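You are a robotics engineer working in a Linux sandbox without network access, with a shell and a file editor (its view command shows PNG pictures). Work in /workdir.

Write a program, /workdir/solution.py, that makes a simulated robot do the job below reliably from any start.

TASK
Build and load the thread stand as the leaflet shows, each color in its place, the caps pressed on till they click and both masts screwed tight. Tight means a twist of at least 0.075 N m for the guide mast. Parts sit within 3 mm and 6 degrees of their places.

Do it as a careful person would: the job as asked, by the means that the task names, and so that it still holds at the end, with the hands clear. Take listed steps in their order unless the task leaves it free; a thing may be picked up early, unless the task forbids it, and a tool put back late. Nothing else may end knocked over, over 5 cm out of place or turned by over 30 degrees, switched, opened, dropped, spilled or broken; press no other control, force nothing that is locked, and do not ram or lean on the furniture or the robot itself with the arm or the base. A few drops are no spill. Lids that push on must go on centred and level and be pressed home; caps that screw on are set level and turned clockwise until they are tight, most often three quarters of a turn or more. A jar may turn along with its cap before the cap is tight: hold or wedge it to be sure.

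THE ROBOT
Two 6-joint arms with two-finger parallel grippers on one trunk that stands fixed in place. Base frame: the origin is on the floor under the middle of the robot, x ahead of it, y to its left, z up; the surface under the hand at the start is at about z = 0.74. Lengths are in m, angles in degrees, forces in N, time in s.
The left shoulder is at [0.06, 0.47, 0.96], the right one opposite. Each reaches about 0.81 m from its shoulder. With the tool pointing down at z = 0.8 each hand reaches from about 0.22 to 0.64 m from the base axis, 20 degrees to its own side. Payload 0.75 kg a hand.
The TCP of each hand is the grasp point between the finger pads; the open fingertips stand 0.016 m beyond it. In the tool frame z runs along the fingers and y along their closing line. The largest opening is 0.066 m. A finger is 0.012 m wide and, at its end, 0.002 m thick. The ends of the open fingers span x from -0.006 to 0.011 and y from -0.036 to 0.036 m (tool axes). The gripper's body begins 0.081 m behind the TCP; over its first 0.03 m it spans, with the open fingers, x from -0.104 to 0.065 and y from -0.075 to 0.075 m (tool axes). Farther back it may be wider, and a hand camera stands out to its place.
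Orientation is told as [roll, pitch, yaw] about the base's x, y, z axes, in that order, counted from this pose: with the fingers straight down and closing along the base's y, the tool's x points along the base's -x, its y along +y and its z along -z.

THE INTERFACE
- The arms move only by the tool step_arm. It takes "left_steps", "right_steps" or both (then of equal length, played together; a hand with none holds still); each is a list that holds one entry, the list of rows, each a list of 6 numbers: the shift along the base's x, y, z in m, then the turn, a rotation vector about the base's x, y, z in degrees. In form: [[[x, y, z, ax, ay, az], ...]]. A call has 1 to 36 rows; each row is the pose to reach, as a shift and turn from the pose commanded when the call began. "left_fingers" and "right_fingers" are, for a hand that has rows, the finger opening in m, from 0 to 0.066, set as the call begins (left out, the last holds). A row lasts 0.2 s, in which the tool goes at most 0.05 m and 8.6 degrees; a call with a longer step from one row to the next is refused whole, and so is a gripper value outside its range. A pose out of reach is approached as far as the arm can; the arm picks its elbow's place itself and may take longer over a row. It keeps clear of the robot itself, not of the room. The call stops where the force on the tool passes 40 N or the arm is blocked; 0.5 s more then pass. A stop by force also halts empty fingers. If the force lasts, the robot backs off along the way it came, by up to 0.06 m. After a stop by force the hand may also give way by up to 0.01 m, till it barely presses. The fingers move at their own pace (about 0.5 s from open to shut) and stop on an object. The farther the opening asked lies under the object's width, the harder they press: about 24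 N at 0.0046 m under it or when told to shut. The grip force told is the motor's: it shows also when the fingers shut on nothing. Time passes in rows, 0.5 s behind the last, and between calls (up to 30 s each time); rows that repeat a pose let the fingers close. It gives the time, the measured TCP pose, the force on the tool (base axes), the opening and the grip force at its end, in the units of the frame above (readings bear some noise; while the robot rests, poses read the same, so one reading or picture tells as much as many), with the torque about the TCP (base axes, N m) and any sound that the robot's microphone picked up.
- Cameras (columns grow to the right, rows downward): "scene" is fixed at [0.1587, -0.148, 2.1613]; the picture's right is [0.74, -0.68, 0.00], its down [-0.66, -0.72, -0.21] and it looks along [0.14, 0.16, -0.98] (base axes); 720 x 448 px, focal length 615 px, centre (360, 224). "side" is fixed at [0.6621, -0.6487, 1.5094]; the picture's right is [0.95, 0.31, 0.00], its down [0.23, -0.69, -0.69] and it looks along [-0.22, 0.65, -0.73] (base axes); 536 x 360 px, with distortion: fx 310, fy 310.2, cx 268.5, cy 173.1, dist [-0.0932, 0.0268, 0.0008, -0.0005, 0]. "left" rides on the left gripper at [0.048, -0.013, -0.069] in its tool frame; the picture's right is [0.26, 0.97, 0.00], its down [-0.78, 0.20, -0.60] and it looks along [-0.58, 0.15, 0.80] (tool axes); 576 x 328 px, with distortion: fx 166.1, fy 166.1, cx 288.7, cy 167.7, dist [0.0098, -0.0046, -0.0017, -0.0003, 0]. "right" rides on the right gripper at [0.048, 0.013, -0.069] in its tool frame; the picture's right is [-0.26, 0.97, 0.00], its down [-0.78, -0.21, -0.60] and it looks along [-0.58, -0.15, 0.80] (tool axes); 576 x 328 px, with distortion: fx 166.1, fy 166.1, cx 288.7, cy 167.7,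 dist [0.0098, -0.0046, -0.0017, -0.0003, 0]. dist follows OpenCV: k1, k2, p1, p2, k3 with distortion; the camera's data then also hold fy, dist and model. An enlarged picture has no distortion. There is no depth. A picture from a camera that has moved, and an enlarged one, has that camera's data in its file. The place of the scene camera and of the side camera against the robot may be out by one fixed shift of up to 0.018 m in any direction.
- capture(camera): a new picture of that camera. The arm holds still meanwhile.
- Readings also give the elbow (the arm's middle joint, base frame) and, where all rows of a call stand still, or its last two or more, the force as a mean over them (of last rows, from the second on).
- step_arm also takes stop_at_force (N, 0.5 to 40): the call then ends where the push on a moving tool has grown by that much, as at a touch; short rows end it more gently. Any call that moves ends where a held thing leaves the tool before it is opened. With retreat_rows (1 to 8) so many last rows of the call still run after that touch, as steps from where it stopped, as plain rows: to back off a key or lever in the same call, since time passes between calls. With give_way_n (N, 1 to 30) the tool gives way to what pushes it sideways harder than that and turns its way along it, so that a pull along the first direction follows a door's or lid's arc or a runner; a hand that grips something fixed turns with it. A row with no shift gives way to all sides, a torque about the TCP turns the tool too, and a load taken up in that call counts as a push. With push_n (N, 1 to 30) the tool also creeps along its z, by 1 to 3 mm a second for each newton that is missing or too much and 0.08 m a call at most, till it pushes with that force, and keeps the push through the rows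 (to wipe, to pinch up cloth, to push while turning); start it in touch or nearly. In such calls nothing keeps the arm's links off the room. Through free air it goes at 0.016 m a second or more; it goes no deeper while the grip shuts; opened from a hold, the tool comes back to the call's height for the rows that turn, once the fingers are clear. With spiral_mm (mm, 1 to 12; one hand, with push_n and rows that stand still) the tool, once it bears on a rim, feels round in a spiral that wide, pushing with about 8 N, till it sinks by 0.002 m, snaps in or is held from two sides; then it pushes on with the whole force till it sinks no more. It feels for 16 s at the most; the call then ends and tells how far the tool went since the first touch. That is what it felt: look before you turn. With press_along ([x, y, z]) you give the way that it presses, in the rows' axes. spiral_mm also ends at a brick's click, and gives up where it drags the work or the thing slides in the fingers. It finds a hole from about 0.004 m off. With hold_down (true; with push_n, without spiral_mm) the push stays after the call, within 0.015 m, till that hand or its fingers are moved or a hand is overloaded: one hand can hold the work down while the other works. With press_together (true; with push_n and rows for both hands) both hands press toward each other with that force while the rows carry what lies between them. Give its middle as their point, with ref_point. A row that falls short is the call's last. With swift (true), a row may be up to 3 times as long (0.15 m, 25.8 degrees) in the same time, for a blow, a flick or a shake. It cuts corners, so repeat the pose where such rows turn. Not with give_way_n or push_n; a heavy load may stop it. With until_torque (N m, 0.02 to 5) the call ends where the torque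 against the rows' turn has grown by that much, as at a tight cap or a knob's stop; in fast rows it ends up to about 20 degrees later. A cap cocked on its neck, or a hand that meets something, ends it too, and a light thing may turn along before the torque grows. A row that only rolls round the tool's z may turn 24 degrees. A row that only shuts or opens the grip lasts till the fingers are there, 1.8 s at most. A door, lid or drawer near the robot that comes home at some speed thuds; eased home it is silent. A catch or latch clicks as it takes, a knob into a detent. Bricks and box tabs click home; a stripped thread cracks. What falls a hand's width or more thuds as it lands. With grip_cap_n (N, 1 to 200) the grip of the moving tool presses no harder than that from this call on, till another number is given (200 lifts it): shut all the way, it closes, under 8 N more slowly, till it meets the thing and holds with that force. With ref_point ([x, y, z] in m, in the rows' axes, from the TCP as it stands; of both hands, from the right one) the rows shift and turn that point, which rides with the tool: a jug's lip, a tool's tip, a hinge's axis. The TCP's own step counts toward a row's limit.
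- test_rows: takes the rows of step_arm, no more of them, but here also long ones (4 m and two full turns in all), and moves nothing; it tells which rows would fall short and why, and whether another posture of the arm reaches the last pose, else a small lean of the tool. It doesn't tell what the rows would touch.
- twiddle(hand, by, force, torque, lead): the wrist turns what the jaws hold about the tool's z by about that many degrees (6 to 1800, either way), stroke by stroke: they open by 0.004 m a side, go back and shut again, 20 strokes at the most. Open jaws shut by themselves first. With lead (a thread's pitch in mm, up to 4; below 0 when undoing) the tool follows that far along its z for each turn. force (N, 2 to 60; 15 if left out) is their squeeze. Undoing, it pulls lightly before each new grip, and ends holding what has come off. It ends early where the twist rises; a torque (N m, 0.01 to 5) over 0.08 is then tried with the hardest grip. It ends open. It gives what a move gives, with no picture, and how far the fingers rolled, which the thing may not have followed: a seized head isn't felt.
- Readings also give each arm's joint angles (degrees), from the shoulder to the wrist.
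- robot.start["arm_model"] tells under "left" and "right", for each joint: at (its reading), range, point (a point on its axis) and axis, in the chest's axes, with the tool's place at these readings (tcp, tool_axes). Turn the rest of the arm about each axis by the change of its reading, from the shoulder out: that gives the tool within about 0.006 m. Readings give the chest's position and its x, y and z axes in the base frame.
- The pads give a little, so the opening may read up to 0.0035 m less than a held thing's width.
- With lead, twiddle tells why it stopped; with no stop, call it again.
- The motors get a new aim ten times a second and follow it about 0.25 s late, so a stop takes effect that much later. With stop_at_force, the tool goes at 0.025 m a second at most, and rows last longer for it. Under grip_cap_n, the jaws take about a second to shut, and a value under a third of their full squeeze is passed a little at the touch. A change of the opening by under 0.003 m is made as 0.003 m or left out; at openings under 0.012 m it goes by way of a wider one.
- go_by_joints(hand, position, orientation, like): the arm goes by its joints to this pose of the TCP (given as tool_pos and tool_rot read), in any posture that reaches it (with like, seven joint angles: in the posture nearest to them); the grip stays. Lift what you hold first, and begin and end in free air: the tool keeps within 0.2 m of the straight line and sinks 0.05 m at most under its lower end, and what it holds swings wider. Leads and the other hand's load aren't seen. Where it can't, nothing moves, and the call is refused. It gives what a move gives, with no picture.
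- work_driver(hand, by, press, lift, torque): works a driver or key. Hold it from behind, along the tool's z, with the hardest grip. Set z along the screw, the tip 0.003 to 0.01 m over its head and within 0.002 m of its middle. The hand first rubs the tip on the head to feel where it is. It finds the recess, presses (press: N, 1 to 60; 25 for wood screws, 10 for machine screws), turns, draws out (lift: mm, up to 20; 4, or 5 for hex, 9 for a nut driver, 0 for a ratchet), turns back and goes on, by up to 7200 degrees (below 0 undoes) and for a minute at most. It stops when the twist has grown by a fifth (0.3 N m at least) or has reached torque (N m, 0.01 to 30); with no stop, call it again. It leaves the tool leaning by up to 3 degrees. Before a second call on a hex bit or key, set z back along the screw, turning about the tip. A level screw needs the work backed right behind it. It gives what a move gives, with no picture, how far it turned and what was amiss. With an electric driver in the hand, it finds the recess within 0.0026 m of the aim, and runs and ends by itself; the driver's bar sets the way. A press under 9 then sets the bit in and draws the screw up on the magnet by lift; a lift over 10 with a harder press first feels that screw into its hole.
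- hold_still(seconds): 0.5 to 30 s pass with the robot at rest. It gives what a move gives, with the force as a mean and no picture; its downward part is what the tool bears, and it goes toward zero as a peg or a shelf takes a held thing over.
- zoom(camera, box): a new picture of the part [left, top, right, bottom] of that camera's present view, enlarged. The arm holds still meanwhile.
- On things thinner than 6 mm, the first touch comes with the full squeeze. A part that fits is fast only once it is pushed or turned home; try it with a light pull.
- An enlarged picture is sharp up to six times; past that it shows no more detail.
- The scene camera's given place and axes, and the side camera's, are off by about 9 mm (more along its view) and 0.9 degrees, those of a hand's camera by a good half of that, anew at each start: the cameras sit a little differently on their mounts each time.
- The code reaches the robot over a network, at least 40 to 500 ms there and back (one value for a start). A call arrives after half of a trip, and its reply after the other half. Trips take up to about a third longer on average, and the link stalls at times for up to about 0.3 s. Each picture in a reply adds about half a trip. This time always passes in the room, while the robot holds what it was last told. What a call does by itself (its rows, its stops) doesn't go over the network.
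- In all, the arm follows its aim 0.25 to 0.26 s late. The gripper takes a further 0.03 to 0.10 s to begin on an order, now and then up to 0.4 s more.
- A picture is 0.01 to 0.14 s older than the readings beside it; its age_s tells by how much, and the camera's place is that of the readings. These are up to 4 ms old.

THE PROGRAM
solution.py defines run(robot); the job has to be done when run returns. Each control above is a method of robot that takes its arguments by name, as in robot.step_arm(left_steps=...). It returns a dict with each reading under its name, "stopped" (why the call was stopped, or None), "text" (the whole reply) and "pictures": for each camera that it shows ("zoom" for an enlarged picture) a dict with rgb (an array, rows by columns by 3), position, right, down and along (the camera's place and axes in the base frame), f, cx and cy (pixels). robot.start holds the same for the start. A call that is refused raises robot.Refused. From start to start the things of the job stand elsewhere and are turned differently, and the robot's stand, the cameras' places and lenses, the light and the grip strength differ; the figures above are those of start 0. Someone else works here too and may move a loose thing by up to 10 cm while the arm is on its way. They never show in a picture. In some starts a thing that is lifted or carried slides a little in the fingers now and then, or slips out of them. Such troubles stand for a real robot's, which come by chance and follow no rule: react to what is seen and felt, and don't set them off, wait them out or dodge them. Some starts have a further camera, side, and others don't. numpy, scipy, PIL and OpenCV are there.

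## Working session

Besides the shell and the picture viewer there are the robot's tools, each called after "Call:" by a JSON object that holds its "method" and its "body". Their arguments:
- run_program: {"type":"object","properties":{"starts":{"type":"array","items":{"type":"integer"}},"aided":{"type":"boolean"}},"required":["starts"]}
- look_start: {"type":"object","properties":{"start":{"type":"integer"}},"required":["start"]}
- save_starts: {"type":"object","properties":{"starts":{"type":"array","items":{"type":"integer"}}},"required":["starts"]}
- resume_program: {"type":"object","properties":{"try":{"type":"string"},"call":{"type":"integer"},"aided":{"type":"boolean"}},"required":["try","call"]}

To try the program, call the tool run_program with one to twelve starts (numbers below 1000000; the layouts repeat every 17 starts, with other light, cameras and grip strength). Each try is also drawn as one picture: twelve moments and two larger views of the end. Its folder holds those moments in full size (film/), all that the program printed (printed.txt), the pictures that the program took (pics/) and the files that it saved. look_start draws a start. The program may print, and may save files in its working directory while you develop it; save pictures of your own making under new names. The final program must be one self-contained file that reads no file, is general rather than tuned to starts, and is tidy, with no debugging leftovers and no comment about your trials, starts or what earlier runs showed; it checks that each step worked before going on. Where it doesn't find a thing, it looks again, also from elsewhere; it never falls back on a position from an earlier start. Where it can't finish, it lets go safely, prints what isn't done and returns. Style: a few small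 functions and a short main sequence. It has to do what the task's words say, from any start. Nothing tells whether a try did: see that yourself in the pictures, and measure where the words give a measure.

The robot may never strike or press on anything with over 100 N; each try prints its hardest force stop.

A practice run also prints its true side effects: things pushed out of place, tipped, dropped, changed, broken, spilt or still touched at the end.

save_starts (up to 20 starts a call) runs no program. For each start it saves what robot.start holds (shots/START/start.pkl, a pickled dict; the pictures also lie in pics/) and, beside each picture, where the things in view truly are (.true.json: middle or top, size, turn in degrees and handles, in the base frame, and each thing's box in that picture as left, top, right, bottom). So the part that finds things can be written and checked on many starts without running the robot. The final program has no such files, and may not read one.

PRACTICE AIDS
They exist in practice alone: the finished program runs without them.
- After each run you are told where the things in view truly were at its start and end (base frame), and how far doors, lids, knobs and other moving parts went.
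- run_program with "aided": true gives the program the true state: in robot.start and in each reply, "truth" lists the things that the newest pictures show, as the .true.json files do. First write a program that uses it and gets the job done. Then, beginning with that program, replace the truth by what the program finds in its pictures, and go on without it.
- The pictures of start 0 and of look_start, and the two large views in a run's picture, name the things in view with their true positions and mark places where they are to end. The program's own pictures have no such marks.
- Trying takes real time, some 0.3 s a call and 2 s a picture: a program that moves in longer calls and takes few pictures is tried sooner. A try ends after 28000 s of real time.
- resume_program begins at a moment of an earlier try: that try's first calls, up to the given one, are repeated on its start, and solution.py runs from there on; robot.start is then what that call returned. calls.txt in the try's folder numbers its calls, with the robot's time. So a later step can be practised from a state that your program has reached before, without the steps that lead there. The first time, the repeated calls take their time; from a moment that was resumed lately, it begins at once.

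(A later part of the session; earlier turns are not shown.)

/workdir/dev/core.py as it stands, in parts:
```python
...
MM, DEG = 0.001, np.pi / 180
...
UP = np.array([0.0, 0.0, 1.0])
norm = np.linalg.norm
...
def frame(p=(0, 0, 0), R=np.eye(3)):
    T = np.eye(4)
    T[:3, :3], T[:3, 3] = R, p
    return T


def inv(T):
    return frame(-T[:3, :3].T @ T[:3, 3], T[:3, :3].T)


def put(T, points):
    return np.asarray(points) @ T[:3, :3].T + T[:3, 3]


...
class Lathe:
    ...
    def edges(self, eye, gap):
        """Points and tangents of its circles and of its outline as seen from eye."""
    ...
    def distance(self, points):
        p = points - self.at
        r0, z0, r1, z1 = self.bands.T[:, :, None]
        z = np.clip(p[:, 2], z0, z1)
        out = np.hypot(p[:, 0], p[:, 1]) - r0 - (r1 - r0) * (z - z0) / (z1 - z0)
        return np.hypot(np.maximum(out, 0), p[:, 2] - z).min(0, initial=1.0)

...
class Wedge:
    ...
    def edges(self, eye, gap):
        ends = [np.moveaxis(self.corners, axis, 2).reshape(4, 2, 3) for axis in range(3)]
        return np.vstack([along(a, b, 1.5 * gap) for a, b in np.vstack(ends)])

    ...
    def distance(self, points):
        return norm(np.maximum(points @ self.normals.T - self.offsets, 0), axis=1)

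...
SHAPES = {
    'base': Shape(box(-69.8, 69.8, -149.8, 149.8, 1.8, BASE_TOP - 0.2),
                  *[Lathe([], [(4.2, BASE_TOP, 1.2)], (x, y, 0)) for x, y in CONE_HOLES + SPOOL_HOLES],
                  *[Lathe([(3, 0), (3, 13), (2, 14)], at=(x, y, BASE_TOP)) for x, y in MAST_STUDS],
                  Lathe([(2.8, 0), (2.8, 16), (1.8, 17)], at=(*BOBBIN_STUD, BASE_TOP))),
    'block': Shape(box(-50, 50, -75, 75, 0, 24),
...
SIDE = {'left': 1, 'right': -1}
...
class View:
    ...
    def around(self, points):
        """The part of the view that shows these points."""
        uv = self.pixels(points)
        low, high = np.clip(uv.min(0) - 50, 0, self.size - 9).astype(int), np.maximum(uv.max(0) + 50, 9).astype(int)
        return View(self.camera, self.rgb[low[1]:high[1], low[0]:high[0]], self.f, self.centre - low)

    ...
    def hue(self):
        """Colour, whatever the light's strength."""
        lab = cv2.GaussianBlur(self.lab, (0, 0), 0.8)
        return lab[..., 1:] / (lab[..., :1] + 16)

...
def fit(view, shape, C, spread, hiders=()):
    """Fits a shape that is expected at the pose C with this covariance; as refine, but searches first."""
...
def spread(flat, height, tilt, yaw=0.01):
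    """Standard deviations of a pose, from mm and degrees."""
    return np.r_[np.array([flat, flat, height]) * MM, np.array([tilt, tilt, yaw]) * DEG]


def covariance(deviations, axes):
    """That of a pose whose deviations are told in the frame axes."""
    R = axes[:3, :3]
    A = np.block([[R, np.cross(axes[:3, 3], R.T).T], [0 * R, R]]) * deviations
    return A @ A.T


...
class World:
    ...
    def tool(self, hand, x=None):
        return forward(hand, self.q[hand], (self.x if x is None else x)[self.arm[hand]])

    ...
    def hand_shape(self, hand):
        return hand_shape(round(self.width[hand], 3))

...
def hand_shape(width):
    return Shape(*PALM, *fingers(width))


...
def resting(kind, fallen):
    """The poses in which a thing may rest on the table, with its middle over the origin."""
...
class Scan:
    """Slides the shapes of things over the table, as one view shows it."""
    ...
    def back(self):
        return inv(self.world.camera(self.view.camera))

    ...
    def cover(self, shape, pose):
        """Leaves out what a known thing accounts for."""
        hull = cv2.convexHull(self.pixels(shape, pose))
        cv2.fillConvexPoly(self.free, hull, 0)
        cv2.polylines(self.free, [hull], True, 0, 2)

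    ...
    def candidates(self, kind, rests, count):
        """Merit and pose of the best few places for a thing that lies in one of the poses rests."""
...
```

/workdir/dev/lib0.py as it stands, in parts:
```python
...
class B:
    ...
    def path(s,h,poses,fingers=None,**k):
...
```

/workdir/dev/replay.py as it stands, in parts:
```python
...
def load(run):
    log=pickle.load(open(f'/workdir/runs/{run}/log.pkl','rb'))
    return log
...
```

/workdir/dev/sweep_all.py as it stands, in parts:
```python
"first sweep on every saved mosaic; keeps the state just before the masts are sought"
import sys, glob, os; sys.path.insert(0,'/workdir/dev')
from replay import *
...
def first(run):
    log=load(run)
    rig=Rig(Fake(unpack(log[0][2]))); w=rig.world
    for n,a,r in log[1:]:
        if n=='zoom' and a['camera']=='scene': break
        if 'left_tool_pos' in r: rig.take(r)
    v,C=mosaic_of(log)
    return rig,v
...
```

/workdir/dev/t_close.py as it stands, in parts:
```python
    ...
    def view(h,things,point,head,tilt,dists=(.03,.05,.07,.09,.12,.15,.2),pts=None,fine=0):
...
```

View /tmp/m.jpg

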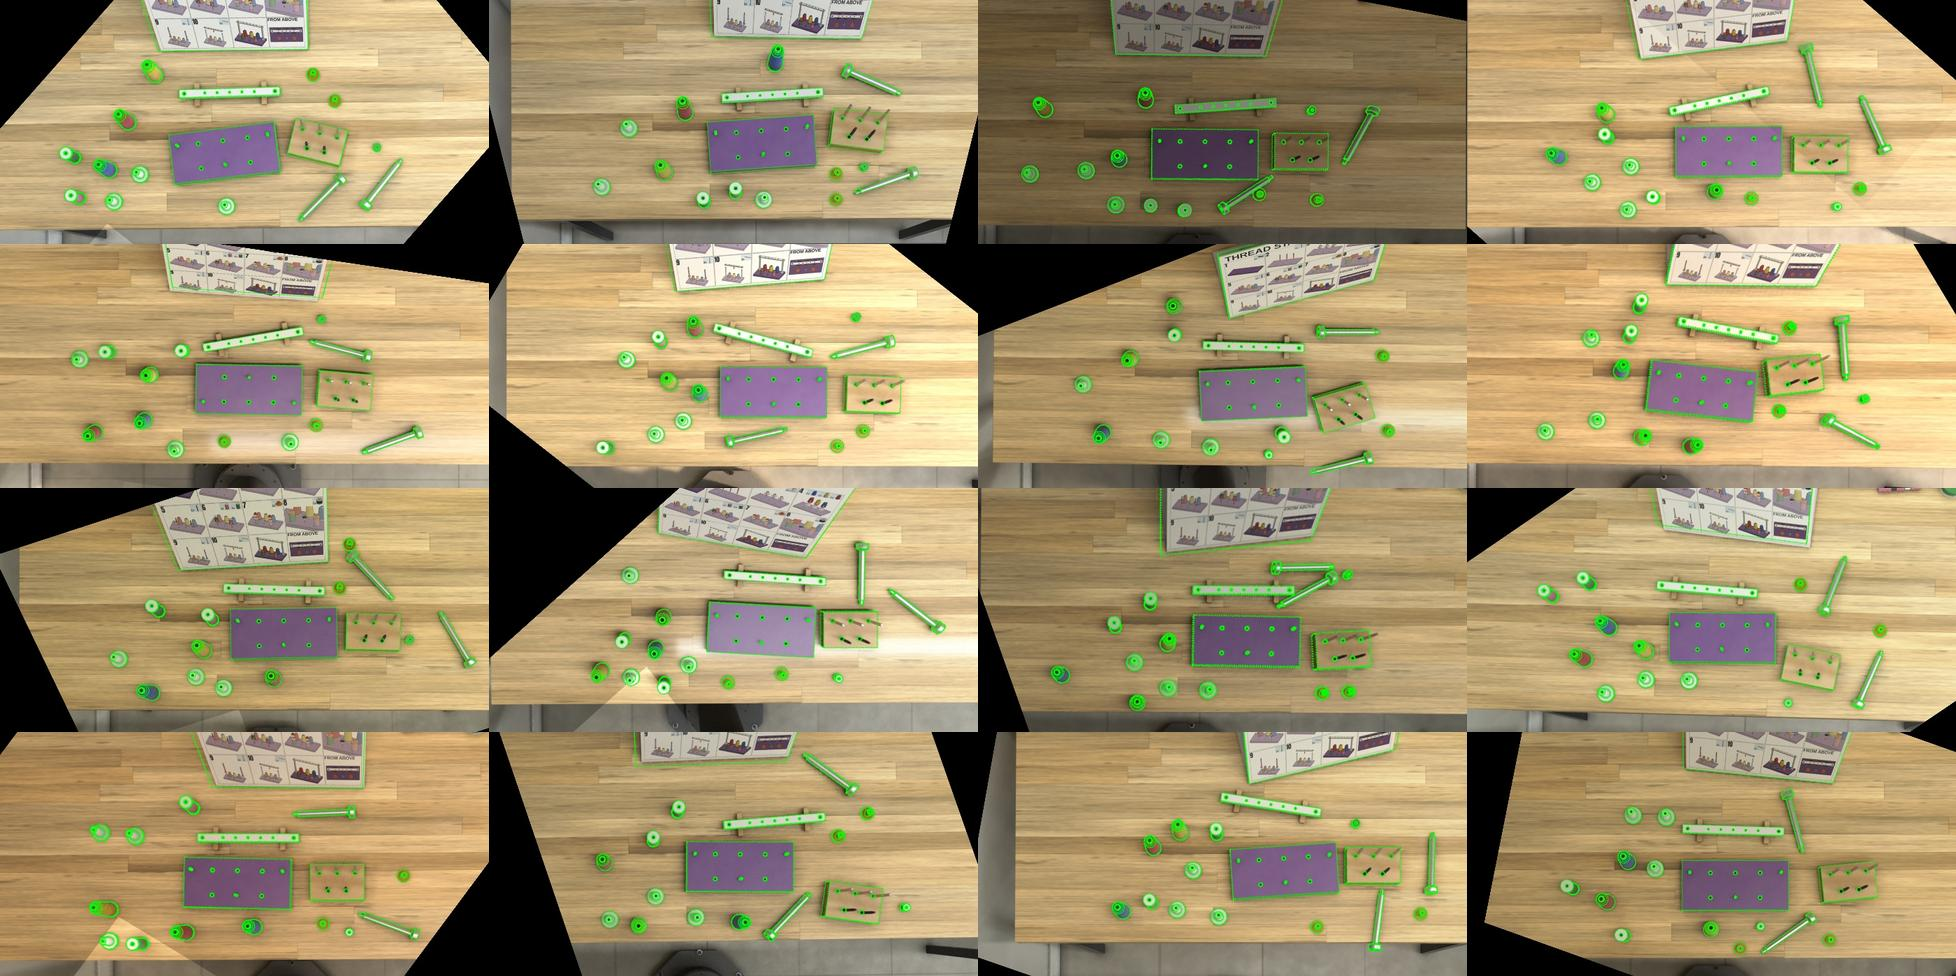

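View /tmp/m2.jpg

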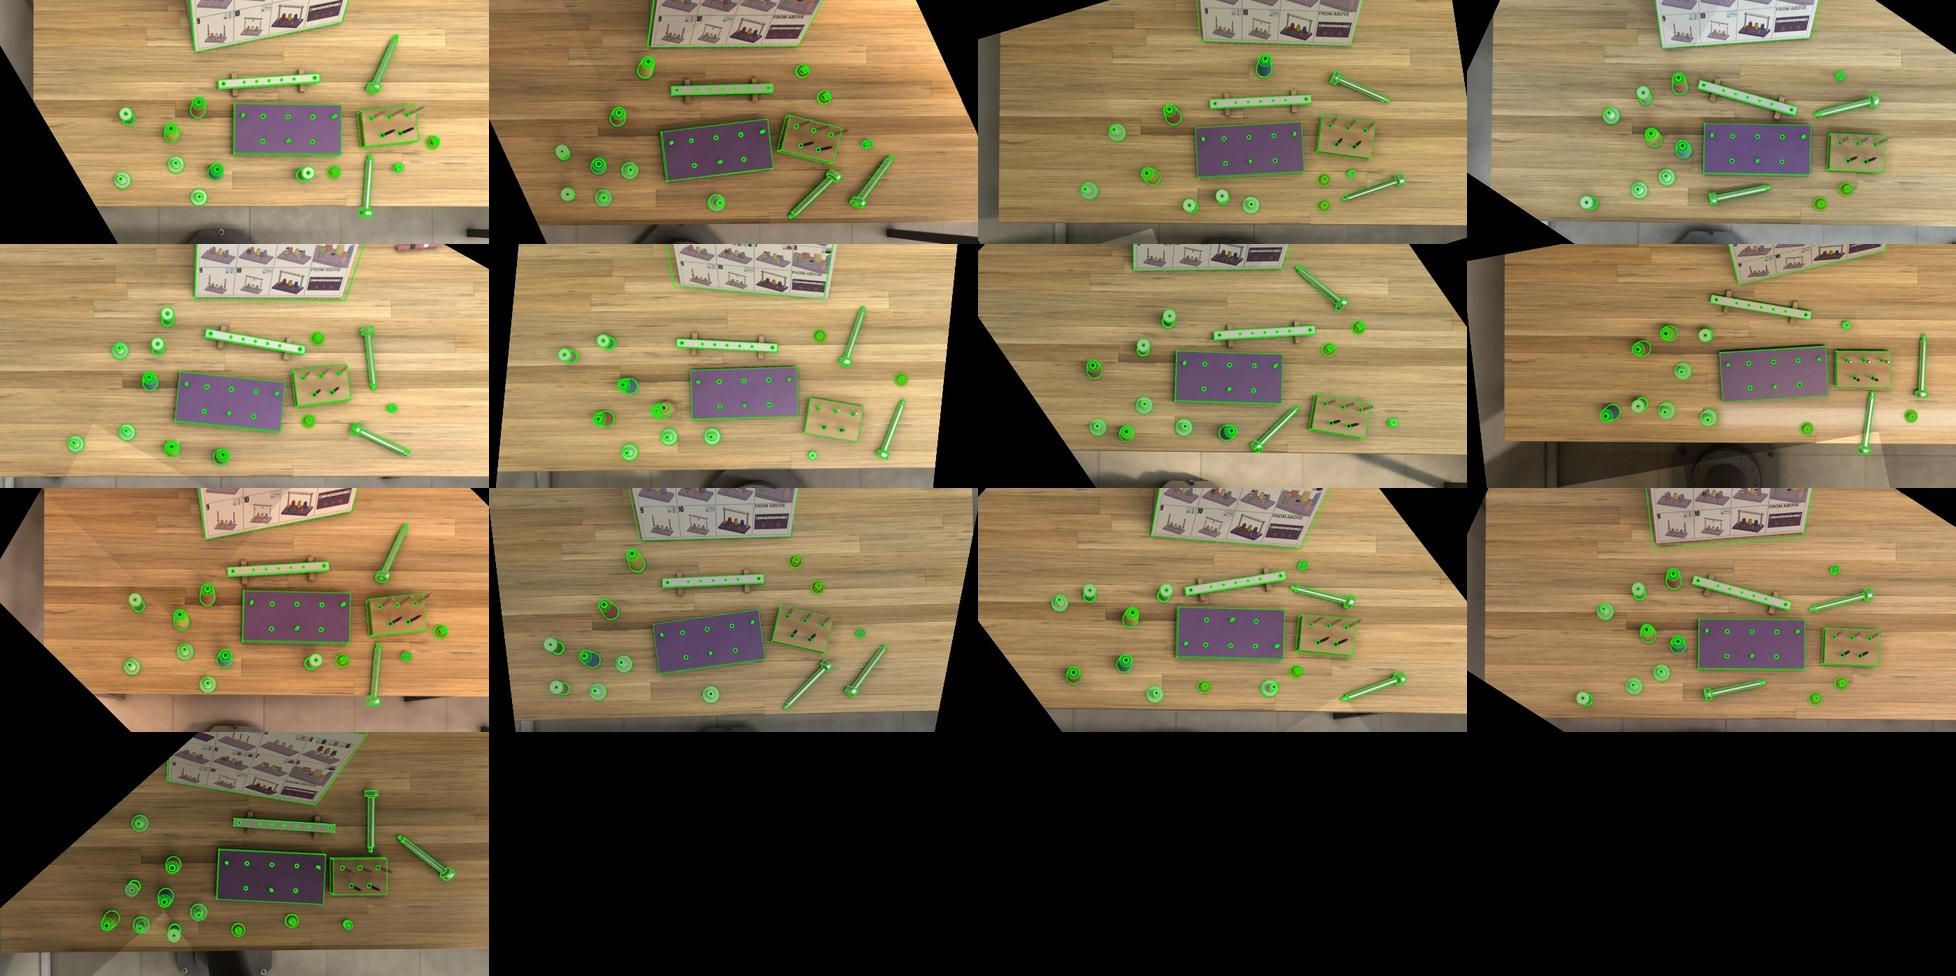

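```bash
cd /workdir; mkdir -p dev/sw_truth; cp /tmp/sw/*.pkl dev/sw_truth/; cat > /tmp/mv.py <<'E'
import sys; sys.path.insert(0,'/workdir/dev')
from sweep_all import *
shape=SHAPES['mast']
def local(scan,k,hs,ls):
    lab=scan.view.lab; hue=scan.view.hue()
    f=np.dstack([hue/hs,np.log(cv2.GaussianBlur(lab[...,0],(0,0),.8)+16)/ls])
    f=f-np.median(f,(0,1)); u=np.uint8(np.clip(f*20+128,0,255))
    return np.uint8(np.clip(norm(u.astype(np.float32)-cv2.medianBlur(u,k),axis=2)/20,0,1)*64)
for run in sys.argv[1:]:
    rig,v=first(run); w=rig.world
    truth=pickle.load(open(f'/workdir/dev/sw_truth/{run}.pkl','rb'))
    cam=truth[0][1]@inv(truth[0][2]); w.scene_pose=cam
    scan=Scan(v,w); masts=[p for k,p,c in truth if k=='mast']
    for hand in SIDE: scan.cover(w.hand_shape(hand), w.tool(hand))
    for k,p,c in truth:
        if k not in('mast','base'): scan.cover(SHAPES[k],p)
    base=dict(scan.cues); out=[]
    for name,odd in (('A',scan.odd),('B',local(scan,41,.15,9)),('C',local(scan,41,.15,.6)),('D',local(scan,41,.1,9))):
        scan.cues=dict(base,thing=odd,table=64-odd); tr=[0,0]; fa=[0]
        for merit,pose in scan.candidates('mast',resting('mast',False),8):
            near = covariance(spread(3,3, 1, 1.5), inv(pose) @ frame(put(pose, shape.middle)))
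            part = v.around(put(scan.back() @ pose, shape.points))
            x, _, share = fit(part, shape, scan.back() @ pose, near, ())
            m=[i for i,p in enumerate(masts) if norm((put(p,shape.middle)-put(pose,shape.middle))[:2])<.012 and p[:3,2]@pose[:3,2]>.98]
            if m: tr[m[0]]=max(tr[m[0]],merit+share/2)
            else: fa.append(merit+share/2)
        out.append('%s %3.0f %3.0f f%3.0f m%3.0f'%(name,100*tr[0],100*tr[1],100*max(fa),100*(min(tr)-max(fa))))
    print(run,' | '.join(out),flush=True)
E
export OMP_NUM_THREADS=1 OPENBLAS_NUM_THREADS=1; R=$(ls runs | grep "^011\|^012\|^029\|^033"); echo $R | xargs -n 15 -P 2 python /tmp/mv.py 2>&1 | sort
```

```text
011_start17 A 103 112 f 84 m 20 | B 105 113 f 80 m 25 | C 103 110 f 86 m 17 | D 105 113 f 82 m 23
011_start18 A  97 121 f 85 m 12 | B  99 121 f 85 m 14 | C  97 119 f 82 m 15 | D  99 121 f 83 m 16
011_start19 A  94 118 f 83 m 11 | B  96 118 f 77 m 19 | C  93 117 f 76 m 17 | D  95 118 f 77 m 18
011_start20 A 120 127 f 91 m 28 | B 120 127 f 91 m 30 | C 118 122 f 99 m 19 | D 120 128 f 90 m 30
011_start21 A 109 112 f 84 m 25 | B 111 117 f 87 m 24 | C 110 116 f 87 m 22 | D 112 118 f 92 m 20
011_start22 A 109 119 f 83 m 26 | B 111 122 f 84 m 27 | C 109 121 f 81 m 29 | D 111 123 f 83 m 27
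011_start23 A 104 113 f 78 m 25 | B 105 109 f 76 m 29 | C 101 109 f 85 m 16 | D 104 112 f 75 m 29
011_start24 A  98 119 f 93 m  4 | B  98 118 f 88 m 10 | C  97 117 f 94 m  2 | D 101 118 f 92 m 10
011_start25 A 114 124 f 88 m 26 | B 115 126 f 89 m 26 | C 113 121 f 85 m 28 | D 115 127 f 87 m 28
012_start26 A 108 115 f 86 m 22 | B 108 117 f 87 m 21 | C 105 115 f 87 m 18 | D 107 119 f 87 m 20
012_start27 A 103 105 f 88 m 15 | B 104 104 f 88 m 16 | C 102 103 f 87 m 15 | D 104 102 f 87 m 15
012_start28 A 107 110 f 94 m 13 | B 108 110 f 93 m 15 | C 104 108 f 92 m 13 | D 108 109 f 92 m 15
012_start29 A  93 116 f 93 m -0 | B 107 116 f 94 m 12 | C  94 113 f 93 m  1 | D  97 116 f 94 m  2
012_start30 A 111 117 f 82 m 29 | B 114 118 f 80 m 34 | C 110 112 f 83 m 27 | D 114 118 f 82 m 32
012_start31 A 111 120 f 95 m 16 | B 109 120 f 94 m 14 | C 107 115 f 95 m 12 | D 111 119 f 94 m 17
012_start32 A 110 116 f 87 m 23 | B 112 117 f 88 m 24 | C 110 115 f 85 m 25 | D 112 117 f 88 m 24
012_start33 A 107 122 f 99 m  8 | B 111 121 f 77 m 34 | C 106 117 f 78 m 29 | D 111 121 f 78 m 33
029_start34 A 115 120 f 85 m 31 | B 117 121 f 83 m 34 | C 113 119 f 88 m 25 | D 115 120 f 84 m 31
029_start35 A 102 121 f 80 m 23 | B 105 122 f 78 m 27 | C 104 119 f 73 m 31 | D 105 123 f 78 m 27
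029_start39 A 111 109 f 80 m 30 | B 112 110 f 77 m 33 | C 110 104 f 78 m 26 | D 112 112 f 81 m 31
029_start41 A 102 119 f 93 m  9 | B 104 120 f 80 m 24 | C 102 118 f 79 m 23 | D 102 119 f 81 m 21
033_start45 A 118 125 f 93 m 25 | B 118 127 f 95 m 23 | C 114 122 f 92 m 22 | D 118 127 f 95 m 23
033_start47 A 105 124 f 78 m 27 | B 104 125 f 77 m 28 | C 100 119 f 77 m 23 | D 105 125 f 77 m 28
033_start48 A  91 110 f 93 m -2 | B  94 109 f 93 m  1 | C  93 105 f 91 m  3 | D  95 110 f 93 m  2
033_start50 A 115 119 f104 m 12 | B 117 121 f102 m 15 | C 113 116 f 89 m 24 | D 118 120 f102 m 16
033_start51 A 103 106 f 90 m 13 | B 105 108 f 91 m 14 | C 103 104 f 89 m 14 | D 105 107 f 90 m 15
033_start55 A 106 110 f 81 m 25 | B 108 111 f 77 m 30 | C 106 108 f 82 m 24 | D 108 112 f 78 m 30
033_start56 A 103 103 f 82 m 21 | B 105 106 f 79 m 26 | C 104 102 f 79 m 23 | D 105 105 f 78 m 27
033_start60 A 106 124 f 88 m 18 | B 107 125 f 88 m 18 | C 103 122 f 87 m 16 | D 105 124 f 88 m 17
```

```bash
cd /workdir; python - <<'E'
s=open('/tmp/mv.py').read()
s=s.replace("for run in sys.argv","""W=[1,1,1]
def probes(kind, rest):
    def some(rows,count,k):
        z=put(inv(rest),rows[:,:3])[:,2]; p=1+(k-1)*(z<0.02)
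        return np.random.default_rng(0).choice(rows,count,p=p/p.sum())
    points, tangents = shape.edges(put(inv(rest), 9 * UP), 3 * MM)
    points, tangents = put(rest, points), tangents @ rest[:3, :3].T
    ways = np.round(np.arctan2(tangents[:, 1], tangents[:, 0]) / np.pi * 12) % 12
    tests = [(p[:3], p[3]) for p in some(np.c_[points, ways], 70,W[0])]
    tests += [(p, 'thing') for p in some(put(rest, shape.points * [0.7, 0.7, 1]), 40,W[1])]
    beside = np.vstack([points + 5 * MM * np.cross(tangents, side * UP) for side in (1, -1)])
    tests += [(p, 'table') for p in some(beside[shape.distance(put(inv(rest), beside)) > 4 * MM], 30,W[2])]
    return tests
core.probes=probes
for run in sys.argv""")
s=s.replace("for name,odd in (('A',scan.odd),('B',local(scan,41,.15,9)),('C',local(scan,41,.15,.6)),('D',local(scan,41,.1,9))):","odd=local(scan,41,.13,9)\n    for name,W[:] in (('E',(1,3,1)),('F',(2,3,3)),('G',(1,6,5)),('H',(3,6,5))):")
open('/tmp/mv2.py','w').write(s)
E
export OMP_NUM_THREADS=1 OPENBLAS_NUM_THREADS=1; R=$(ls runs | grep "^011\|^012\|^029\|^033"); echo $R | xargs -n 15 -P 2 python /tmp/mv2.py 2>&1 | sort
```

```text
011_start17 E  99 109 f 76 m 23 | F  94 105 f 73 m 21 | G  98 107 f 77 m 21 | H  93 101 f 79 m 14
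011_start18 E  93 116 f 78 m 16 | F  87 111 f 72 m 15 | G  90 114 f 77 m 13 | H  82 111 f 66 m 16
011_start19 E  91 112 f 76 m 15 | F  93 106 f 75 m 17 | G  92 107 f 80 m 12 | H  87 100 f 69 m 18
011_start20 E 116 122 f 86 m 30 | F 112 121 f 79 m 33 | G 114 119 f 84 m 30 | H 110 118 f 82 m 28
011_start21 E 107 112 f 85 m 22 | F 102 110 f 80 m 22 | G 103 107 f 82 m 21 | H  97 105 f 84 m 14
011_start22 E 102 117 f 78 m 25 | F  97 115 f 78 m 19 | G 100 115 f 80 m 20 | H  90 113 f 78 m 13
011_start23 E 100 106 f 75 m 25 | F  96 107 f 69 m 28 | G  98 106 f 77 m 21 | H  92 103 f 74 m 18
011_start24 E  93 114 f 91 m  2 | F  93 111 f 87 m  7 | G  95 112 f 89 m  6 | H   0 109 f 89 m-89
011_start25 E 109 119 f 83 m 25 | F 106 118 f 86 m 20 | G 105 116 f 80 m 25 | H 103 115 f 71 m 32
012_start26 E 102 113 f 82 m 19 | F  98 110 f 81 m 17 | G  99 111 f 85 m 14 | H   0 108 f 89 m-89
012_start27 E  97  97 f 86 m 10 | F  92  94 f 84 m  8 | G   0  95 f 94 m-94 | H  88  91 f 86 m  2
012_start28 E 103 105 f 86 m 17 | F 102 103 f 77 m 25 | G 101 105 f 81 m 20 | H  96  96 f 79 m 17
012_start29 E 102 110 f 88 m 14 | F 101  98 f 74 m 24 | G  88 107 f 85 m  2 | H  95 106 f 84 m 11
012_start30 E 110 113 f 78 m 32 | F 105 113 f 79 m 26 | G 107 110 f 80 m 27 | H 101 108 f 74 m 26
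012_start31 E   0 114 f 98 m-98 | F 101 113 f 79 m 22 | G   0 114 f 97 m-97 | H  95 109 f 85 m 10
012_start32 E 108 113 f 81 m 27 | F 105 109 f 66 m 39 | G 103 111 f 84 m 19 | H  98 105 f 83 m 15
012_start33 E 103 115 f 92 m 11 | F  99 116 f 79 m 20 | G  98  96 f 80 m 16 | H   0 109 f 82 m-82
029_start34 E 111 117 f 79 m 32 | F 107   0 f114 m-114 | G  96 115 f 78 m 18 | H   0 107 f 74 m-74
029_start35 E  98 114 f 79 m 19 | F  91 113 f 68 m 23 | G  95 113 f 73 m 22 | H  89 112 f 75 m 13
029_start39 E 106 108 f 75 m 31 | F  98 106 f 76 m 22 | G 102 107 f 79 m 22 | H  94 101 f 78 m 16
029_start41 E 100 117 f 79 m 22 | F  96 110 f 78 m 18 | G  99 114 f 82 m 17 | H   0 110 f 87 m-87
033_start45 E 114 118 f 90 m 25 | F 109 118 f 85 m 24 | G 112 117 f 83 m 29 | H 107 114 f 78 m 28
033_start47 E 103 119 f 73 m 30 | F  98 118 f 74 m 24 | G 100 117 f 75 m 26 | H  93 115 f 74 m 19
033_start48 E  97 103 f 88 m  9 | F  88 104 f 81 m  8 | G  89 100 f 82 m  8 | H   0  99 f 84 m-84
033_start50 E 109 116 f 96 m 13 | F 105 108 f 75 m 30 | G   0 113 f 95 m-95 | H   0   0 f 81 m-81
033_start51 E  99 102 f 87 m 12 | F  95 102 f 76 m 19 | G  94 100 f 79 m 15 | H  92  96 f 69 m 23
033_start55 E   0 108 f100 m-100 | F  95 101 f 73 m 23 | G  97 103 f 77 m 20 | H  94  87 f 72 m 16
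033_start56 E  98  99 f 75 m 24 | F  92  92 f 73 m 19 | G  94  96 f 78 m 17 | H  87  91 f 72 m 15
033_start60 E 104 119 f 83 m 20 | F  96 116 f 78 m 18 | G 100 118 f 78 m 23 | H  93 114 f 82 m 12
```

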